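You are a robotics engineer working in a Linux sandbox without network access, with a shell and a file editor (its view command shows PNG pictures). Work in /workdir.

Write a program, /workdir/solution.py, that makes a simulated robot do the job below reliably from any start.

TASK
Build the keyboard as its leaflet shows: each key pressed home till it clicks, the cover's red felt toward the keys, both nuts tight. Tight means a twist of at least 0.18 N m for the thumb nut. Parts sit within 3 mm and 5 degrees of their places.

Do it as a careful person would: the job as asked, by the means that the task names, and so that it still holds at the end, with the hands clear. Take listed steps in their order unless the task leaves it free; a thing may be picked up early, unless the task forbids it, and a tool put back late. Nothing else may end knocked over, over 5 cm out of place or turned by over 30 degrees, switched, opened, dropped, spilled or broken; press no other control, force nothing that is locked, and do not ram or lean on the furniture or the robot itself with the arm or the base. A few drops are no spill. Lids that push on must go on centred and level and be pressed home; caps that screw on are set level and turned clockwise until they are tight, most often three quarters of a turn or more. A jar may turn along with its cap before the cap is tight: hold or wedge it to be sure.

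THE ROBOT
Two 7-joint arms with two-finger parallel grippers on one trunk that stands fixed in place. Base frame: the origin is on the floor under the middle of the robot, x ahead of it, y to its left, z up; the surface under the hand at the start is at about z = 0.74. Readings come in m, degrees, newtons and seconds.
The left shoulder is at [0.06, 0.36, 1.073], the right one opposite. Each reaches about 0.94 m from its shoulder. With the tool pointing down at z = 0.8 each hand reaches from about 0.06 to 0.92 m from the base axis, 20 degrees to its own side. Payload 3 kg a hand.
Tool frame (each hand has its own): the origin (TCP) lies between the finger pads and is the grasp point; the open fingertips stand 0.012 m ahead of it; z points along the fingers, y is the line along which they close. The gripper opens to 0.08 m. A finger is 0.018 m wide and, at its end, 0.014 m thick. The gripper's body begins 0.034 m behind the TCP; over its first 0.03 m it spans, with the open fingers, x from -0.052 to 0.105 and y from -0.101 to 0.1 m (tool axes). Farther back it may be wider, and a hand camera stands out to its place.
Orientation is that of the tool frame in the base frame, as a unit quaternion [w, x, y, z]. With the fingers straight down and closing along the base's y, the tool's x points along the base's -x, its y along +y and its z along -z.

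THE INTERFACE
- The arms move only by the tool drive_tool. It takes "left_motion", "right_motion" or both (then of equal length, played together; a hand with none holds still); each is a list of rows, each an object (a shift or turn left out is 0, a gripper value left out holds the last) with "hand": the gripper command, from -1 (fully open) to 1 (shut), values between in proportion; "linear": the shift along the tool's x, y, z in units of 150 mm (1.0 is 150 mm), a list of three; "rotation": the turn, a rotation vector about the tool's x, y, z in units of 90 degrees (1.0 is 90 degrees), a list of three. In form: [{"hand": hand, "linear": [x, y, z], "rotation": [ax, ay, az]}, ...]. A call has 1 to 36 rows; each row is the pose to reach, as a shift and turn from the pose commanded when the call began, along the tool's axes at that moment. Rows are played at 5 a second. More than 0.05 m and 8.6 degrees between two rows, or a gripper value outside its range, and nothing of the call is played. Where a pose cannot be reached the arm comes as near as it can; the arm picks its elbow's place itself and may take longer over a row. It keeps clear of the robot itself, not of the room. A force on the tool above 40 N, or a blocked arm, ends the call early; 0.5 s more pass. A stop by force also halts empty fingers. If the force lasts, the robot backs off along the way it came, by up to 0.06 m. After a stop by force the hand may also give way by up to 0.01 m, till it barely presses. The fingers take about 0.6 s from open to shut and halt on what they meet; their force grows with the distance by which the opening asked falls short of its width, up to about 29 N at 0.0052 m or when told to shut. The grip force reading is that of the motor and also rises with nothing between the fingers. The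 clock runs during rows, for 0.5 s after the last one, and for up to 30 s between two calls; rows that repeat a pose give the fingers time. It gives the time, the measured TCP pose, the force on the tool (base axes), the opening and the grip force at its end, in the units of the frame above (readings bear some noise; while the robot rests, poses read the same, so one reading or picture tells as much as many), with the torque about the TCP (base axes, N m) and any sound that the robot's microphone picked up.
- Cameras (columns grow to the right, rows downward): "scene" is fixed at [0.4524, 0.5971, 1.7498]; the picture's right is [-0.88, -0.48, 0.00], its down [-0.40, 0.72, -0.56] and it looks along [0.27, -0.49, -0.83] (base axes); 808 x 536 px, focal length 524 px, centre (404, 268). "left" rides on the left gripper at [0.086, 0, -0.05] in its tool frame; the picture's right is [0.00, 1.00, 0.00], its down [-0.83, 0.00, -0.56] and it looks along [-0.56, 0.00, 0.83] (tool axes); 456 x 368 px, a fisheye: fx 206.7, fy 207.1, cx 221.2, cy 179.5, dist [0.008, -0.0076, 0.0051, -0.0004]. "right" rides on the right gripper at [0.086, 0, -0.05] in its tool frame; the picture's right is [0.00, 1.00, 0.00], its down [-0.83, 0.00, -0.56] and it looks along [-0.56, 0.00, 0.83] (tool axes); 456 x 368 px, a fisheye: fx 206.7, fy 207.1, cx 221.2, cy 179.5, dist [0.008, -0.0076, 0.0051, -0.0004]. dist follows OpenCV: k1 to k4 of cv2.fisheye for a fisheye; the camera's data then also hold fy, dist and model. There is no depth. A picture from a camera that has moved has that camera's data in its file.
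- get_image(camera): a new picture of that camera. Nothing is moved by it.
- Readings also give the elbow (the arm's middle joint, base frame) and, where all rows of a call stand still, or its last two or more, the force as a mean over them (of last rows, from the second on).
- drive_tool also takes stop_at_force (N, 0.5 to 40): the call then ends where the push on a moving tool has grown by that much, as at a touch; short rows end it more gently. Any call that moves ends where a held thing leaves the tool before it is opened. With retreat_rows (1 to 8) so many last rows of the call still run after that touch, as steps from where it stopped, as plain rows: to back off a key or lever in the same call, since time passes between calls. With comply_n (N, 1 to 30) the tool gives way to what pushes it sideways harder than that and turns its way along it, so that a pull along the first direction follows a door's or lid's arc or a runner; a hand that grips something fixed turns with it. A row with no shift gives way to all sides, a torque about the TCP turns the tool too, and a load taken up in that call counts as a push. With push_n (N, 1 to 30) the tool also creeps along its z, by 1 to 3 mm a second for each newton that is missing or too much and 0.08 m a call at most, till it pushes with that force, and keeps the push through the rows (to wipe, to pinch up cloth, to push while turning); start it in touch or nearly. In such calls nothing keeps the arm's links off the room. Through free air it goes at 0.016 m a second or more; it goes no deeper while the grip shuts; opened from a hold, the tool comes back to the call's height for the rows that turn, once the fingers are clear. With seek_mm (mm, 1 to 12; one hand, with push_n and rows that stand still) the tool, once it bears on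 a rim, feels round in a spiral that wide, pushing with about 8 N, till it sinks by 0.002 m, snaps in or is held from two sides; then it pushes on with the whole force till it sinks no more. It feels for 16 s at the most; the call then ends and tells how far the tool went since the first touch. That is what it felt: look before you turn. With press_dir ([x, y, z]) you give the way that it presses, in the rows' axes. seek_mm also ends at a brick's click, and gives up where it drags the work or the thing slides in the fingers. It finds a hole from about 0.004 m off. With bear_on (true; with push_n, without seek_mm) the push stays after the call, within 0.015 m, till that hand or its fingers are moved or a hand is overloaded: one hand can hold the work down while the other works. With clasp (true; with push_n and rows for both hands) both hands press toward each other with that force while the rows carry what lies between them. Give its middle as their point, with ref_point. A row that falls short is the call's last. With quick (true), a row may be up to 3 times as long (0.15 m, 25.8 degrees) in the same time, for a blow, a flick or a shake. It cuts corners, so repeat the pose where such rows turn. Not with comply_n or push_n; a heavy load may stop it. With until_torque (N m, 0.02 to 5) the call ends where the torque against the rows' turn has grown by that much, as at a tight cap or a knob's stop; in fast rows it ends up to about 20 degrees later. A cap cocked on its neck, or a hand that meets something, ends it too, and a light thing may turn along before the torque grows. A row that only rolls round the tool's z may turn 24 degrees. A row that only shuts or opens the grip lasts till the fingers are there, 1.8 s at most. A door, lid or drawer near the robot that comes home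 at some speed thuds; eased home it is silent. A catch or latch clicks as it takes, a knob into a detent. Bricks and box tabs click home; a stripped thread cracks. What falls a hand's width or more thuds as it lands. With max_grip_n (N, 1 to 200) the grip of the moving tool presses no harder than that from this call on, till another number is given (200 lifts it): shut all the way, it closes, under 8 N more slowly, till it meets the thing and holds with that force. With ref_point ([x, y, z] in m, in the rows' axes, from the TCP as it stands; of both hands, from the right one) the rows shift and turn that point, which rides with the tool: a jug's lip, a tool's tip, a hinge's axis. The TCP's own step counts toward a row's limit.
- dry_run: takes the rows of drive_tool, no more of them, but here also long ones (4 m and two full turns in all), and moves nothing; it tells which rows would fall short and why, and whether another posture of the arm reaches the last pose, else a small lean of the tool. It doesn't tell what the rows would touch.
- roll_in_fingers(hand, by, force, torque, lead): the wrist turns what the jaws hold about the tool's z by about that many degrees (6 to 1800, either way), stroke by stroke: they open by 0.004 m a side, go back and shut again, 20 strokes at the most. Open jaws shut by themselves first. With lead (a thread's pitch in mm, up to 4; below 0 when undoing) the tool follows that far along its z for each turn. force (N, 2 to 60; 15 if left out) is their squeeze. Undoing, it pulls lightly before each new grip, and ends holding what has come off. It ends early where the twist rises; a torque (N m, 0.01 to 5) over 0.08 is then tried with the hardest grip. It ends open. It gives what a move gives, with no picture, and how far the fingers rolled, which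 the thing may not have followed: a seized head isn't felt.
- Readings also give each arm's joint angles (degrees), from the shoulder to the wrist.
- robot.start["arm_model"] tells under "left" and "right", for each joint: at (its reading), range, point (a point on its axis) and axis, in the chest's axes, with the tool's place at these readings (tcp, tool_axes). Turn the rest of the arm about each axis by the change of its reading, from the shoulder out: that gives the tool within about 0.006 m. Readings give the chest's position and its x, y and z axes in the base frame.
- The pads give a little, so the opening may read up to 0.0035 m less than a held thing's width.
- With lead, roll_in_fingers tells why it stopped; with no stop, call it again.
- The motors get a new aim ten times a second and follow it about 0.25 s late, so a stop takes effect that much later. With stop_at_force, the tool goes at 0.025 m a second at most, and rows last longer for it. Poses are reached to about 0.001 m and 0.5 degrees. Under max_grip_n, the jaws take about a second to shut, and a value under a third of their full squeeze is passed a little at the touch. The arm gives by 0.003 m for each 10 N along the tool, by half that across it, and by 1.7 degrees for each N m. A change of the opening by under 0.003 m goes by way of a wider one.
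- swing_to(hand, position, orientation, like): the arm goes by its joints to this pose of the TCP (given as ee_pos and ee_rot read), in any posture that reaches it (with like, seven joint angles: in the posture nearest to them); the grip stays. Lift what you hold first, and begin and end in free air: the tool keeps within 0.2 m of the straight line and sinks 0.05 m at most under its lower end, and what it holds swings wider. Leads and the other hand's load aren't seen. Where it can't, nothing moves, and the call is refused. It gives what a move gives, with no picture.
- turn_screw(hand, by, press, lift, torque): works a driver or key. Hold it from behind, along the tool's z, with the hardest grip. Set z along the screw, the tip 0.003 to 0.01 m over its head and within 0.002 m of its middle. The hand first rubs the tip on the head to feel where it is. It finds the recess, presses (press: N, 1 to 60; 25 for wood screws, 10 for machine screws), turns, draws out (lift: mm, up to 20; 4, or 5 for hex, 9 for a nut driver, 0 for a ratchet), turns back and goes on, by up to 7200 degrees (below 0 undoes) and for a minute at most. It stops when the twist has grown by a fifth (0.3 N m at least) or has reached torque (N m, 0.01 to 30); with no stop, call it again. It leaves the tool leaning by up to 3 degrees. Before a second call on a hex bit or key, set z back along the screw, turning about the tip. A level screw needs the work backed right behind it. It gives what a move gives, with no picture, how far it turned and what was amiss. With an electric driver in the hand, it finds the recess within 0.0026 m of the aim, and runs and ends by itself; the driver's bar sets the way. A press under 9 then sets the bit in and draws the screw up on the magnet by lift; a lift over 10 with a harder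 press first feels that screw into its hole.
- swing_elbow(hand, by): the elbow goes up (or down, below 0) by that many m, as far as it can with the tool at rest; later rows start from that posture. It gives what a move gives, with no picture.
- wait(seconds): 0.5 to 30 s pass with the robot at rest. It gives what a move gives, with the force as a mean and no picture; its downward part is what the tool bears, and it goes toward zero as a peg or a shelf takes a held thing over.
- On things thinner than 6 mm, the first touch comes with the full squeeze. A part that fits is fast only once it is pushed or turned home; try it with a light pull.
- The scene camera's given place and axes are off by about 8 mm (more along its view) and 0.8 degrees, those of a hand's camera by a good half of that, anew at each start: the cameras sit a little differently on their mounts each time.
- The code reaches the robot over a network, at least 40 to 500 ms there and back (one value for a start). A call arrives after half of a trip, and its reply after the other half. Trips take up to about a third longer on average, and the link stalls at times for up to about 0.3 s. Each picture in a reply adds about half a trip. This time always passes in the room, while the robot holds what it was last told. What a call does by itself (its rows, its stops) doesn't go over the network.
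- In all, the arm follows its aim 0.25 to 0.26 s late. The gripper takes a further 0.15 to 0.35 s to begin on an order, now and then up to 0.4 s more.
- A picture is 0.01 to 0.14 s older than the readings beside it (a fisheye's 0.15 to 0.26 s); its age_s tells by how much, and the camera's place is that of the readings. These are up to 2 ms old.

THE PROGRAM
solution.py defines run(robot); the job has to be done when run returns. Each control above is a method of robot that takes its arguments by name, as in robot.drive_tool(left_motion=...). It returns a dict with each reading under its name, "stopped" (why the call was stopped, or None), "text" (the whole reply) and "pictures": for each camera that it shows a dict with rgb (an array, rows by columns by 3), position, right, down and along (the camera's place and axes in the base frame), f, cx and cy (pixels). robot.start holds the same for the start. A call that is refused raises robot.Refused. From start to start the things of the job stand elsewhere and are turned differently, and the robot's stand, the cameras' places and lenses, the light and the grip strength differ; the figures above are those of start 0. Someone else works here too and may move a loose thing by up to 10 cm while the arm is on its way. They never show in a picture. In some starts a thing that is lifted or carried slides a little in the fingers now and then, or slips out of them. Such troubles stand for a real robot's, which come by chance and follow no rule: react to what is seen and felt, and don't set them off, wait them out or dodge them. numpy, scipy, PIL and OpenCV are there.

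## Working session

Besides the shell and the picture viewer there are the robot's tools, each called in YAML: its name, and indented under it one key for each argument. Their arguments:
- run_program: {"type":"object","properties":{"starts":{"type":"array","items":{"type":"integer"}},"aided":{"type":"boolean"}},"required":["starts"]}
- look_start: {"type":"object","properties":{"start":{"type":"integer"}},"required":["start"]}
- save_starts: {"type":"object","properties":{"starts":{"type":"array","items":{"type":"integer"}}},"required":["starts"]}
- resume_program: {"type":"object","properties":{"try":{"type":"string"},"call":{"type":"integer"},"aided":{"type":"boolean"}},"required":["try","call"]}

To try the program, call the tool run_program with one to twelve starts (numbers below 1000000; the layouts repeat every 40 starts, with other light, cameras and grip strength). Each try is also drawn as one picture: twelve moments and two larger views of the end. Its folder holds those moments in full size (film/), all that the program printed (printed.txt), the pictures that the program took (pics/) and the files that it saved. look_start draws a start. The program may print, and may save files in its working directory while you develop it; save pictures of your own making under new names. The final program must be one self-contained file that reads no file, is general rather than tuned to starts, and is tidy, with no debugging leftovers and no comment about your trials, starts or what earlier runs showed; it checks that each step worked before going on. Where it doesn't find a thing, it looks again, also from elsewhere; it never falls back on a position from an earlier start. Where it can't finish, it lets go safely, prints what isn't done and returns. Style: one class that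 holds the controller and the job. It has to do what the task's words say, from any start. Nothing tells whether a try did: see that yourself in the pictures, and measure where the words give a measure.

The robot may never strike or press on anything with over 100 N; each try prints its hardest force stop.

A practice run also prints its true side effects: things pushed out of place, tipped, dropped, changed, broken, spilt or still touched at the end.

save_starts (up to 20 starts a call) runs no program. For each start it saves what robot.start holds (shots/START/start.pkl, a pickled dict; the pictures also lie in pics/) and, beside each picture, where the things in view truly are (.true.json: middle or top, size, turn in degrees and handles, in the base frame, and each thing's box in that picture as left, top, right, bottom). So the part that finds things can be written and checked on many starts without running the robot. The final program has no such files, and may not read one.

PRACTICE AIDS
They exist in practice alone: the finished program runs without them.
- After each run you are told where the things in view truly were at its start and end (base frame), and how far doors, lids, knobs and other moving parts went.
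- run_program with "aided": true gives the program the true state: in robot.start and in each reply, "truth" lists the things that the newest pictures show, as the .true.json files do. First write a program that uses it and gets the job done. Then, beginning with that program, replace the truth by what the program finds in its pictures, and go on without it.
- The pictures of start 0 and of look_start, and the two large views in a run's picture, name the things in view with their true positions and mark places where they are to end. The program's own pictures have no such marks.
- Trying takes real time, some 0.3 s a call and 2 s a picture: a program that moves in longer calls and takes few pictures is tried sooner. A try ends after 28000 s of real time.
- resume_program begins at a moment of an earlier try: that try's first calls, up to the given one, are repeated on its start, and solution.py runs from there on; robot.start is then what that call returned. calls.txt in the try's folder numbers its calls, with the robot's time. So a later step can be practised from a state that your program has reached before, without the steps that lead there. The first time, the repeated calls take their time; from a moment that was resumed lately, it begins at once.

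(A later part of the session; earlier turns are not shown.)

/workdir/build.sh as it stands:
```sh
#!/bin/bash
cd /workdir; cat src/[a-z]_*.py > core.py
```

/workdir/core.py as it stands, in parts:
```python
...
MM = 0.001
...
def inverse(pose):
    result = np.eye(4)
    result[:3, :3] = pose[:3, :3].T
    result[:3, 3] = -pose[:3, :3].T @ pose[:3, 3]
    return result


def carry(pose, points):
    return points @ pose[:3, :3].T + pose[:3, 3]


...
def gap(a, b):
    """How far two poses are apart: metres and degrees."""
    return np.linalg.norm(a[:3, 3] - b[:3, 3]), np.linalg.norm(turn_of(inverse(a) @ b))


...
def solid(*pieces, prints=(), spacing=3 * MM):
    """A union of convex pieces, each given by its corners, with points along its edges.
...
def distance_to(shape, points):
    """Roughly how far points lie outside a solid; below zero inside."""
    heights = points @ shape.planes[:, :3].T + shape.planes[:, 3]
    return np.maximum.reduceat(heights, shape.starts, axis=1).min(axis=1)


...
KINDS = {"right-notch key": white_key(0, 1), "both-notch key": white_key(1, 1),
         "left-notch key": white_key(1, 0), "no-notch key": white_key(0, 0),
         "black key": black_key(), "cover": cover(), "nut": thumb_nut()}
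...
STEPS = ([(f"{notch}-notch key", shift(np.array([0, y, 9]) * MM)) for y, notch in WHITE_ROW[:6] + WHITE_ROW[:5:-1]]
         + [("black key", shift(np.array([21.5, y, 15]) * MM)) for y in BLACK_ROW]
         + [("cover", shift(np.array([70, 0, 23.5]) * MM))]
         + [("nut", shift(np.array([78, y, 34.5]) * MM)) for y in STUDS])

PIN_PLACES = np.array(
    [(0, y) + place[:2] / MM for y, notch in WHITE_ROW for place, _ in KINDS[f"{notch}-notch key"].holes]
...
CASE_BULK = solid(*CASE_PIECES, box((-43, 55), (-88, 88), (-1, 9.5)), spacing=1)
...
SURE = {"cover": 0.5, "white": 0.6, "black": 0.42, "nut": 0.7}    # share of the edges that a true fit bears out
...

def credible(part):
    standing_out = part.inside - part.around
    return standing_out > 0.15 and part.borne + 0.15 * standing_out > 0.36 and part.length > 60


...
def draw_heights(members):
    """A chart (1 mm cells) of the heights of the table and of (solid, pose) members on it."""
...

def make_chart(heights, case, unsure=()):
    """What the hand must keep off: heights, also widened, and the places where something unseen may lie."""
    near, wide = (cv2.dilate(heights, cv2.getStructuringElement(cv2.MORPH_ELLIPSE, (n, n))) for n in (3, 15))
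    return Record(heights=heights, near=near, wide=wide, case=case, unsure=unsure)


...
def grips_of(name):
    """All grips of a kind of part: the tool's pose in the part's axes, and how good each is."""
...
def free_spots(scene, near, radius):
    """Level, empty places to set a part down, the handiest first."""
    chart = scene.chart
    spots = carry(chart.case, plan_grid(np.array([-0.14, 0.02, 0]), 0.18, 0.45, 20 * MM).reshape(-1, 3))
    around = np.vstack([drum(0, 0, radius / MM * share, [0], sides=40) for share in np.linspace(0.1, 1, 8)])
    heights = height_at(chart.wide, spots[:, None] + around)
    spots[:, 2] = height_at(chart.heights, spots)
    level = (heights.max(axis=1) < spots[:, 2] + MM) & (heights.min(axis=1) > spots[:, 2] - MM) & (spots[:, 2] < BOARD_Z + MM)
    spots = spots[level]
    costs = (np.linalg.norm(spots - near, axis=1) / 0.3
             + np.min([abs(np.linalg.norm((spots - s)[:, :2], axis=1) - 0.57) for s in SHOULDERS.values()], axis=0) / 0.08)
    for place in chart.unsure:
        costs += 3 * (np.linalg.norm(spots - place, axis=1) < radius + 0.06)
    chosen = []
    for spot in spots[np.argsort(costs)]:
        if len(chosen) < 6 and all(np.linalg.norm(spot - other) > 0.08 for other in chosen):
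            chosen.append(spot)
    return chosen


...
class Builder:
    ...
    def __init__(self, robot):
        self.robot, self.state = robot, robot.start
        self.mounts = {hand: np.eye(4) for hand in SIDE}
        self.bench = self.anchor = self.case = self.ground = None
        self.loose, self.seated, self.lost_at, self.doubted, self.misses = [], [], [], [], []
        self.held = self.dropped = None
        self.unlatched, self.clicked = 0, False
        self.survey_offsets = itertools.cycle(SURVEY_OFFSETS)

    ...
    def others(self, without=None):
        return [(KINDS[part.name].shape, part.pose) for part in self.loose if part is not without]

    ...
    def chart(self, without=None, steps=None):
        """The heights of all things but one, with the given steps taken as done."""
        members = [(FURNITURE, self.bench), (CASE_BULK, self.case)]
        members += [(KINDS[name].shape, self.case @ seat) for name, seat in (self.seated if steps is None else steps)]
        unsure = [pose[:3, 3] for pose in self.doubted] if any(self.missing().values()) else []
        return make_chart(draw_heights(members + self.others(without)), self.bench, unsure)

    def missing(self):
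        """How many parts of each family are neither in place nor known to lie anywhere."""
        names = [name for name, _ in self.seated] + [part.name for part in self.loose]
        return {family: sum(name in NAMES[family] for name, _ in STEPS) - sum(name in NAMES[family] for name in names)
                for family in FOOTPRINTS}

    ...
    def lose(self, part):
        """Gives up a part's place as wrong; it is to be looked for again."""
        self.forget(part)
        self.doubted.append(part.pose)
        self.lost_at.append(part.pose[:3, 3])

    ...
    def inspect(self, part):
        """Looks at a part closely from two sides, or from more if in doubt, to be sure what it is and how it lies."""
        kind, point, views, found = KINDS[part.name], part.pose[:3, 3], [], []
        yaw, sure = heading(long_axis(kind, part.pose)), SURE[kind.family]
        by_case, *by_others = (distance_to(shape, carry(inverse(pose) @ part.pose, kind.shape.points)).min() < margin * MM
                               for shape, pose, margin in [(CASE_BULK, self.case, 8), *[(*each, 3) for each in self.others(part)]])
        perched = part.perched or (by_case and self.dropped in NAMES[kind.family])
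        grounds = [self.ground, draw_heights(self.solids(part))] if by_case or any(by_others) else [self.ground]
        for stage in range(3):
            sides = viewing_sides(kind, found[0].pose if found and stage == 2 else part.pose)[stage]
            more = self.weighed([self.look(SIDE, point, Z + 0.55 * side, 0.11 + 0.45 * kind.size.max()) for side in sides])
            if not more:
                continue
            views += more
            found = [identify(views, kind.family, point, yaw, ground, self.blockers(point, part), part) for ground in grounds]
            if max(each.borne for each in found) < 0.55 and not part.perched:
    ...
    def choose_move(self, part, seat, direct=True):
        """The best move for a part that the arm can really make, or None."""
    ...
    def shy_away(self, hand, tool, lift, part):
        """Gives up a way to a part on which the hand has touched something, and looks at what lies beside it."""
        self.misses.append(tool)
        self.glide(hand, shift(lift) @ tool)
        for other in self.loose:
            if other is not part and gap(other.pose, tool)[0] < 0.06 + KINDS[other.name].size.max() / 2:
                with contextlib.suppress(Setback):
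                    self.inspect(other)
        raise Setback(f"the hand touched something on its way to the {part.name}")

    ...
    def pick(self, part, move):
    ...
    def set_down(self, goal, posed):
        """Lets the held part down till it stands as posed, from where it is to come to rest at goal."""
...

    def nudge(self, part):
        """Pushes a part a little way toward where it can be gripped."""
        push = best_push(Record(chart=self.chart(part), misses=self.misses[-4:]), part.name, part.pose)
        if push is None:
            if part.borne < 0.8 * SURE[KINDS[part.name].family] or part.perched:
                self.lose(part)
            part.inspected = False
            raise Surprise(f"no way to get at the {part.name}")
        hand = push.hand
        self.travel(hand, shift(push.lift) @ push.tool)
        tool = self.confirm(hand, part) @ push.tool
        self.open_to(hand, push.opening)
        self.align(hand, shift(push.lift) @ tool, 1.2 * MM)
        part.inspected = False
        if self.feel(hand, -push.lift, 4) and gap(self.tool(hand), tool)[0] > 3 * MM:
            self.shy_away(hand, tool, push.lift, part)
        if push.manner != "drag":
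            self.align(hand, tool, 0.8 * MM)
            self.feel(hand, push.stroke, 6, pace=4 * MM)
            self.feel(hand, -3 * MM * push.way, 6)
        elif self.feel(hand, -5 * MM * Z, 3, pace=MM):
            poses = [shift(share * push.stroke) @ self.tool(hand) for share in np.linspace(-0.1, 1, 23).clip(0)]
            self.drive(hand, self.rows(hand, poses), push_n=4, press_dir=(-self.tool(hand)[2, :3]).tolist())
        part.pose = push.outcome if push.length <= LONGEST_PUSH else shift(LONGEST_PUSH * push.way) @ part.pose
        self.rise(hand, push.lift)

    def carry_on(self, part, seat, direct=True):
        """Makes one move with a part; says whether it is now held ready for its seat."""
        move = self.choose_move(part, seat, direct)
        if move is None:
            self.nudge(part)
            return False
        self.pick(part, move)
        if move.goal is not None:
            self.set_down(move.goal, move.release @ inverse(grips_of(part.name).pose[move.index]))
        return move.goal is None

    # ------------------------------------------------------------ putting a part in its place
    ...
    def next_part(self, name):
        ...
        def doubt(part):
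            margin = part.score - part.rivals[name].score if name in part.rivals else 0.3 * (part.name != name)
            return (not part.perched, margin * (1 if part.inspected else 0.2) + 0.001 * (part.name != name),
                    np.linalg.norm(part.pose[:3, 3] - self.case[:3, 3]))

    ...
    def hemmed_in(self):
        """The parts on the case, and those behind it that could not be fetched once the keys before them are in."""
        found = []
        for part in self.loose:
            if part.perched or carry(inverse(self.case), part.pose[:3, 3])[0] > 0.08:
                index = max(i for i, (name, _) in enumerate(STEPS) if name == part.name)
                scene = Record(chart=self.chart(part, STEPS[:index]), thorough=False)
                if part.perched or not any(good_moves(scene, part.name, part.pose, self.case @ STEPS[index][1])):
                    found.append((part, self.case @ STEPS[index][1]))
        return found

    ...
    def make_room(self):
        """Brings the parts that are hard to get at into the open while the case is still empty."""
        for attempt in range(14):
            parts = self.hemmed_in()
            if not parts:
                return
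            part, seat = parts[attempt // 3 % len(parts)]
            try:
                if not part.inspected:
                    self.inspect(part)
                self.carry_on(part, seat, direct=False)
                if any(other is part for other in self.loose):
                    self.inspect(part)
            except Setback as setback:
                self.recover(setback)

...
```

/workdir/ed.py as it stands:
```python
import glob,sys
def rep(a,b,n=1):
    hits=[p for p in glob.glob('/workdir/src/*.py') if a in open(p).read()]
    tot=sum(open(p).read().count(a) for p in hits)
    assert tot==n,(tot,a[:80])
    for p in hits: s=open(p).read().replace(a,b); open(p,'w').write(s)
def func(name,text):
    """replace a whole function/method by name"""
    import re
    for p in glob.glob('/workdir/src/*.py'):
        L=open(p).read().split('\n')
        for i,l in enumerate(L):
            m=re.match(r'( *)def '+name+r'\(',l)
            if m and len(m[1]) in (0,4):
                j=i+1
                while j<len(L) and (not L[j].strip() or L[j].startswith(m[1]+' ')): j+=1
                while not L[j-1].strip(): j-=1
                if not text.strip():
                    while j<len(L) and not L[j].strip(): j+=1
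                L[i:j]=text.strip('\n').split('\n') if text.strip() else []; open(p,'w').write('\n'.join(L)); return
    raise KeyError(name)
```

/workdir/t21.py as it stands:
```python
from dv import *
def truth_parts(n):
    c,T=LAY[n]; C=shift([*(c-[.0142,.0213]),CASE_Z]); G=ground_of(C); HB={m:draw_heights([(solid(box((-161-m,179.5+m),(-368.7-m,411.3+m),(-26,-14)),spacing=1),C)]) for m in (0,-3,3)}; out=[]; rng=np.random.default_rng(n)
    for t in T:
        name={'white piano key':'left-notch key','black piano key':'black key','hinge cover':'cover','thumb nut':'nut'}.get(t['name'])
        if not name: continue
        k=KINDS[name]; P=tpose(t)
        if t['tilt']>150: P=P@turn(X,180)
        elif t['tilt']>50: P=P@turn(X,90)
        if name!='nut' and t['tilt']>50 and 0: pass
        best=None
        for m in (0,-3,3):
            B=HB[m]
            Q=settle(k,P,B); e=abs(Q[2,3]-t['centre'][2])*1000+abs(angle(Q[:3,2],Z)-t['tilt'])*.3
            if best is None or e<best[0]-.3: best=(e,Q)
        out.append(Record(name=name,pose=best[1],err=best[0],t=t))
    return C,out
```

```bash
cd /workdir; export OMP_NUM_THREADS=1 OPENBLAS_NUM_THREADS=1; cat > e5.py <<'E'
from ed import *
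rep('''        self.loose, self.seated, self.lost_at, self.doubted, self.misses = [], [], [], [], []
''','''        self.loose, self.seated, self.lost_at = [], [], []
        # Poses at which a part turned out not to be, at which one could not be got at, and at which the tool did badly.
        self.doubted, self.stuck, self.misses = [], [], []
''')
rep('''        unsure = [pose[:3, 3] for pose in self.doubted] if any(self.missing().values()) else []
        return make_chart(draw_heights(members + self.others(without)), self.bench, unsure)
''','''        shunned = [pose[:3, 3] for pose in self.stuck + self.doubted * any(self.missing().values())]
        return make_chart(draw_heights(members + self.others(without)), self.bench, shunned)

    def neighbours(self, part, within):
        """The loose parts that come near a part, the nearest first."""
        found = [(apart(KINDS[other.name].shape, other.pose, part), other) for other in self.loose if other is not part]
        return [other for distance, other in sorted(found, key=lambda each: each[0]) if distance < within]

    def times_stuck(self, part):
        return sum(gap(part.pose, pose)[0] < 10 * MM for pose in self.stuck)
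''')
rep('''def credible(part):''','''def apart(shape, pose, part):
    """Roughly how far a part is from a solid."""
    return distance_to(shape, carry(inverse(pose) @ part.pose, KINDS[part.name].shape.points)).min()


def credible(part):''')
rep('''        by_case, *by_others = (distance_to(shape, carry(inverse(pose) @ part.pose, kind.shape.points)).min() < margin * MM
                               for shape, pose, margin in [(CASE_BULK, self.case, 8), *[(*each, 3) for each in self.others(part)]])
''','''        by_case = apart(CASE_BULK, self.case, part) < 8 * MM
''')
rep('''if by_case or any(by_others) else''','''if by_case or self.neighbours(part, 3 * MM) else''')
rep('''        for other in self.loose:
            if other is not part and gap(other.pose, tool)[0] < 0.06 + KINDS[other.name].size.max() / 2:
                with contextlib.suppress(Setback):
                    self.inspect(other)
''','''        for other in self.neighbours(part, 30 * MM):
            with contextlib.suppress(Setback):
                self.inspect(other)
''')
rep('''def make_chart(heights, case, unsure=()):
    """What the hand must keep off: heights, also widened, and the places where something unseen may lie."""''','''def make_chart(heights, case, shunned=()):
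    """What the hand must keep off: heights, also widened, and the places near which nothing should be set down."""''')
rep('''case=case, unsure=unsure)''','''case=case, shunned=shunned)''')
rep('''    for place in chart.unsure:''','''    for place in chart.shunned:''')
rep('''            if part.borne < 0.8 * SURE[KINDS[part.name].family] or part.perched:
                self.lose(part)
            part.inspected = False
''','''            self.stuck.append(part.pose)
            part.inspected = False
            if part.borne < 0.8 * SURE[KINDS[part.name].family] or part.perched:
                self.lose(part)
            elif self.times_stuck(part) > 1:
                self.clear_around(part)
''')
rep('''    def nudge(self, part):''','''    def clear_around(self, part):
        """Takes the nearest neighbour that can be gripped away from a part."""
        for other in self.neighbours(part, 0.09):
            self.inspect(other)
            move = self.choose_move(other, self.case @ STEPS[last_step(other.name)][1], direct=False)
            if move:
                return self.make_move(other, move)

    def nudge(self, part):''')
rep('''            self.nudge(part)
            return False
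        self.pick(part, move)
        if move.goal is not None:
            self.set_down(move.goal, move.release @ inverse(grips_of(part.name).pose[move.index]))
        return move.goal is None
''','''            self.nudge(part)
        else:
            self.make_move(part, move)
        return self.held is not None
''')
rep('''    def clear_around(self, part):''','''    def make_move(self, part, move):
        self.pick(part, move)
        if move.goal is not None:
            self.set_down(move.goal, move.release @ inverse(grips_of(part.name).pose[move.index]))

    def clear_around(self, part):''')
rep('''                index = max(i for i, (name, _) in enumerate(STEPS) if name == part.name)
''','''                index = last_step(part.name)
''')
rep('''PIN_PLACES = np.array(''','''
def last_step(name):
    return max(index for index, step in enumerate(STEPS) if step[0] == name)


PIN_PLACES = np.array(''')
rep('''            if part.perched or carry(inverse(self.case), part.pose[:3, 3])[0] > 0.08:''','''            if (part.perched or carry(inverse(self.case), part.pose[:3, 3])[0] > 0.08) and self.times_stuck(part) < 4:''')
rep('''+ 0.001 * (part.name != name),
                    np.linalg.norm''','''+ 0.001 * (part.name != name),
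                    self.times_stuck(part), np.linalg.norm''')
rep('''        for attempt in range(14):''','''        for attempt in range(18):''')
E
python e5.py; ./build.sh; python -c "import core"; cat mk.sh; grep -n "make_chart\|unsure" mock.py t2[1-9].py | head; sed -n 1,200p mock.py | head -70
```

```text
#!/bin/bash
cd /workdir; ./build.sh; cat core.py devwrap.py $1 > solution.py; python3 -m pyflakes core.py 2>/dev/null; python3 -c "import ast;ast.parse(open('solution.py').read())"
t23.py:5:    return Record(chart=make_chart(H,C),thorough=False,misses=[])
import sys,os,importlib.util
from t21 import *
n=int(sys.argv[1]); rng=np.random.default_rng(n); PD=float(sys.argv[2]) if len(sys.argv)>2 else 0
C,parts=truth_parts(n); wn=list(rng.permutation([k for k,_ in STEPS[:8]])); G=draw_heights([(BOARD,C),(solid(*CASE_PIECES,spacing=1),C)])
for p in parts:
    if 'notch' in p.name: p.name=str(wn.pop()); p.pose=settle(KINDS[p.name],p.pose,G,(.03,.006))
PIC=pickle.load(open('shots/0/start.pkl','rb'))['pictures']['left']
S=lambda *a:solid(*a,spacing=.01)
STATIC=[(S(box((-400,300),(-560,600),(-60,-26))),(60,90,65)),(BOARD,(110,110,120)),(STAND,(150,120,80)),(S(*CASE_PIECES[:3]),(120,35,35)),(S(box((-60,61.8),(-95.5,95.5),(-3,-.2)),*CASE_PIECES[3:],box((-60.8,89.5),(99,147),(0,8.6))),(40,40,42)),(S(*[pin(x,y) for x,y in PIN_PLACES]),(190,150,60))]
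HOLE=S(drum(0,0,2.8,(-.15,.15),sides=8))
class R:
    class Refused(Exception): pass
    def __init__(s):
        s.T={'left':shift([.41,.04,1.055])@POINTING_DOWN,'right':shift([.47,-.28,1.085])@POINTING_DOWN}; s.w={'left':.08,'right':.08}; s.held={}; s.t=0; s.start=dict(s.st(),truth=LAY[n][1])
    def st(s,stopped=None,heard=None):
        d=dict(time_s=s.t,stopped=stopped,heard=heard)
        for h in SIDE: q=Rotation.from_matrix(s.T[h][:3,:3]).as_quat(); d.update({h+'_ee_pos':list(s.T[h][:3,3]),h+'_ee_rot':[q[3],*q[:3]],h+'_width':s.w[h],h+'_wrist_force':[0,0,0],h+'_mean force':[0,0,0],h+'_moment':[0,0,0],h+'_joint angles':[0]*7})
        return d
    def dry_run(s,**k): return {}
    def wait(s,**k): return s.st()
    def drop(s,h):
        p,_=s.held.pop(h)
        for k,seat in STEPS:
            if k==p.name and np.linalg.norm((p.pose-C@seat)[:2,3])<.002:
                p.pose=C@seat
                return
        p.pose=settle(KINDS[p.name],p.pose,np.maximum(G,draw_heights([(CASE_BULK,C)]+[(KINDS[q.name].shape,q.pose) for q in parts if q is not p])))
    def drive_tool(s,**k):
        h='left' if 'left_motion' in k else 'right'; T0=s.T[h]; rows=k[h+'_motion']; assert len(rows)<=36; last=T0; s.t+=.5
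        for r in rows:
            T=T0@shift(np.array(r.get('linear',[0,0,0]))*.15)@turn(np.array(r.get('rotation',[0,0,0]))*90); m=3 if k.get('quick') else 1; s.t+=.2
            assert gap(T,last)[0]<.05*m and gap(T,last)[1]<8.6*m,gap(T,last)
            if 'stop_at_force' in k:
                tips=hand_points(T[None],s.w[h])[0][0]; H=draw_heights([(KINDS[p.name].shape,p.pose) for p in parts if gap(p.pose,T)[0]<.12 and p is not s.held.get(h,[0])[0]])
                if h in s.held: tips=carry(T@s.held[h][1],KINDS[s.held[h][0].name].shape.corners); H=G*0
                if s.w[h]==0 or h in s.held:
                    if T[2,3]<last[2,3]-1e-4 and (tips[:,2]-np.maximum(height_at(H,tips),np.minimum(height_at(G,tips),.7658))).min()<-.0007: return s.st('force','snap' if s.w[h]==0 and rng.random()<.8 else None)
                if abs(T[2,3]-last[2,3])<1e-4 and h not in s.held:
                    for p in parts:
                        if gap(p.pose,T)[0]<.12 and room_from(KINDS[p.name].shape,p.pose,T[None],s.w[h])[0]<0: p.pose=shift((T-last)[:3,3])@p.pose
            if 'until_torque' in k and h in s.held:
                p=s.held[h][0]; p.turned=getattr(p,'turned',0)+gap(T,last)[1]
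                if p.turned>1900: return s.st('torque')
            s.T[h]=last=T
            if h in s.held:
                s.held[h][0].pose=T@s.held[h][1]
                if rng.random()<PD and T[2,3]>.8 and 'until_torque' not in k: s.drop(h); s.w[h]=0; return s.st('left')
            if 'hand' in r:
                w=(1-r['hand'])*.04
                if h in s.held:
                    if w>s.w[h]: s.drop(h); s.w[h]=w
                    continue
                for p in parts if w<s.w[h] else ():
                    sh=KINDS[p.name].shape; ray=box((-8,0,8),np.arange(-40,40,.2),(0,5,8,11)); L=inverse(T)@p.pose; hit=ray[contains(sh,carry(inverse(L),ray))&(abs(ray[:,1])<s.w[h]/2)]
                    if len(hit) and np.ptp(hit[:,1])>w:
                        if p.name!='nut':
                            a=np.argmax(abs(L[1,1:3]))+1 if abs(L[1,0])<.95 else 0; L=turn_onto(L[:3,a]*np.sign(L[1,a]),Y)@L; hit=ray[contains(sh,carry(inverse(L),ray))]
                        w=np.ptp(hit[:,1]); s.held[h]=(p,shift(-(hit[:,1].min()+w/2)*Y)@L); p.pose=T@s.held[h][1]; break
                s.w[h]=w
        return s.st()
    def get_image(s,camera):
        P=s.T[camera]@shift(EYE); P[:3,:3]=P[:3,:3]@np.array([[0,1,0],[-.829,0,-.559],[-.559,0,.829]]).T; pic=dict(PIC,position=P[:3,3],right=P[:3,0],down=P[:3,1],along=P[:3,2])
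        v=Record(focal=np.array([pic['f'],pic['fy']]),dist=pic['dist'],centre=np.array([pic['cx'],pic['cy']]),pose=camera_pose(pic)); D=rays(v,np.dstack(np.meshgrid(np.arange(456),np.arange(368)))); Zb=np.full((368,456),9.); im=np.full((368,456,3),90.)
        items=[(a,C,c) for a,c in STATIC]+[(KINDS[p.name].shape,p.pose,(200,195,180) if KINDS[p.name].shade!='dark' else (45,45,48)) for p in parts]+[(HOLE,p.pose@shift(q),(10,10,10)) for p in parts for q,_ in KINDS[p.name].holes]+[(hand_in_view(round(s.w[camera]/MM)),s.T[camera],(150,150,150))]
        for sh,T,c in items:
            u=project(v,carry(T,np.vstack([sh.points,sh.corners]))); (l,t),(r,b)=np.clip(u.min(0)-2,0,460).astype(int),np.clip(u.max(0)+3,0,460).astype(int)
            if c in((60,90,65),(110,110,120)): l,t,r,b=0,0,456,368
            d=(D[t:b,l:r]@T[:3,:3]).astype(np.float32); e=carry(inverse(T),P[:3,3])
            for pl in np.split(sh.planes,sh.starts[1:]) if d.size else ():
                nd=d@pl[:,:3].T.astype(np.float32); tt=-(pl[:,:3]@e+pl[:,3]).astype(np.float32)/(nd+1e-9); en=np.where(nd<0,tt,-9); k=en.argmax(2); en=en.max(2); ok=(en<np.where(nd>=0,tt,9).min(2))&(en>0)&(en<Zb[t:b,l:r])
```

```bash
cd /workdir; export OMP_NUM_THREADS=1 OPENBLAS_NUM_THREADS=1; tail -qn1 runs/019*/log.txt; free -m; ./mk.sh; (timeout 500 python mock.py 13 2>&1 | tail -8 | cut -c1-200) & (timeout 500 python mock.py 10 0.002 2>&1 | tail -8 | cut -c1-200); wait; ls mock; grep -c . mock/*/log.txt; grep -h -A12 CRASH mock/*/log.txt | tail -30
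```

```text
 2830.8 #1672 END rss 302 cpu 485 seated 16
 3377.2 #2005 END rss 281 cpu 910 seated 11
 2772.1 #1305 END rss 266 cpu 385 seated 16
 2912.6 #1677 END rss 263 cpu 537 seated 16
 2368.2 #1381 END rss 278 cpu 447 seated 16
 2934.1 #1720 END rss 265 cpu 498 seated 16
 2897.9 #1594 END rss 267 cpu 441 seated 16
 2410.3 #1477 END rss 267 cpu 395 seated 16
               total        used        free      shared  buff/cache   available
Mem:            3987         371        3321          13         534        3615
Swap:              0           0           0
0
1
10
13
18
3
5
6
8
9
mock/0/log.txt:180
mock/1/log.txt:956
mock/10/log.txt:939
mock/13/log.txt:1261
mock/18/log.txt:365
mock/3/log.txt:1149
mock/5/log.txt:1455
mock/6/log.txt:1645
mock/8/log.txt:1091
mock/9/log.txt:288
  152.6 #161   CRASH Traceback (most recent call last):
  File "/workdir/solution.py", line 2344, in run
    try: DEV(b) if 'DEV' in globals() else b.build()
                                           ~~~~~~~^^
  File "/workdir/solution.py", line 2254, in build
    self.do_step(name, seat)
    ~~~~~~~~~~~~^^^^^^^^^^^^
  File "/workdir/solution.py", line 2319, in g
    try: r=f(*a,**k)
           ~^^^^^^^^
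  File "/workdir/solution.py", line 2233, in do_step
    part = self.next_part(name)
  File "/workdir/solution.py", line 2164, in next_part
--
  329.2 #348   CRASH Traceback (most recent call last):
  File "/workdir/solution.py", line 2344, in run
    try: DEV(b) if 'DEV' in globals() else b.build()
                                           ~~~~~~~^^
  File "/workdir/solution.py", line 2254, in build
    self.do_step(name, seat)
    ~~~~~~~~~~~~^^^^^^^^^^^^
  File "/workdir/solution.py", line 2319, in g
    try: r=f(*a,**k)
           ~^^^^^^^^
  File "/workdir/solution.py", line 2233, in do_step
    part = self.next_part(name)
  File "/workdir/solution.py", line 2164, in next_part
```

```bash
cd /workdir; grep -l CRASH mock/*/log.txt; ls -la mock/*/log.txt; wc -l src/*.py solution.py; python -c "import ast;ast.parse(open('solution.py').read())"; free -m
```

```text
mock/0/log.txt
mock/18/log.txt
-rw-r--r-- 1 agent agent  15585 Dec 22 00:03 mock/0/log.txt
-rw-r--r-- 1 agent agent  82589 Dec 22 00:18 mock/1/log.txt
-rw-r--r-- 1 agent agent  83779 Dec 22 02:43 mock/10/log.txt
-rw-r--r-- 1 agent agent 113443 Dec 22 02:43 mock/13/log.txt
-rw-r--r-- 1 agent agent  32289 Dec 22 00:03 mock/18/log.txt
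-rw-r--r-- 1 agent agent  85913 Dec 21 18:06 mock/3/log.txt
-rw-r--r-- 1 agent agent 115213 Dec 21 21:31 mock/5/log.txt
-rw-r--r-- 1 agent agent 146398 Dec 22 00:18 mock/6/log.txt
-rw-r--r-- 1 agent agent  90157 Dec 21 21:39 mock/8/log.txt
-rw-r--r-- 1 agent agent  25023 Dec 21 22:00 mock/9/log.txt
    24 src/a_head.py
   159 src/b_geom.py
   125 src/c_kit.py
   175 src/d_view.py
    79 src/e_case.py
   382 src/f_find.py
    82 src/f_perch.py
   168 src/g_reach.py
   337 src/h_plan.py
   885 src/i_job.py
  2496 solution.py
  4912 total
               total        used        free      shared  buff/cache   available
Mem:            3987         392        3286          13         549        3595
Swap:              0           0           0
```

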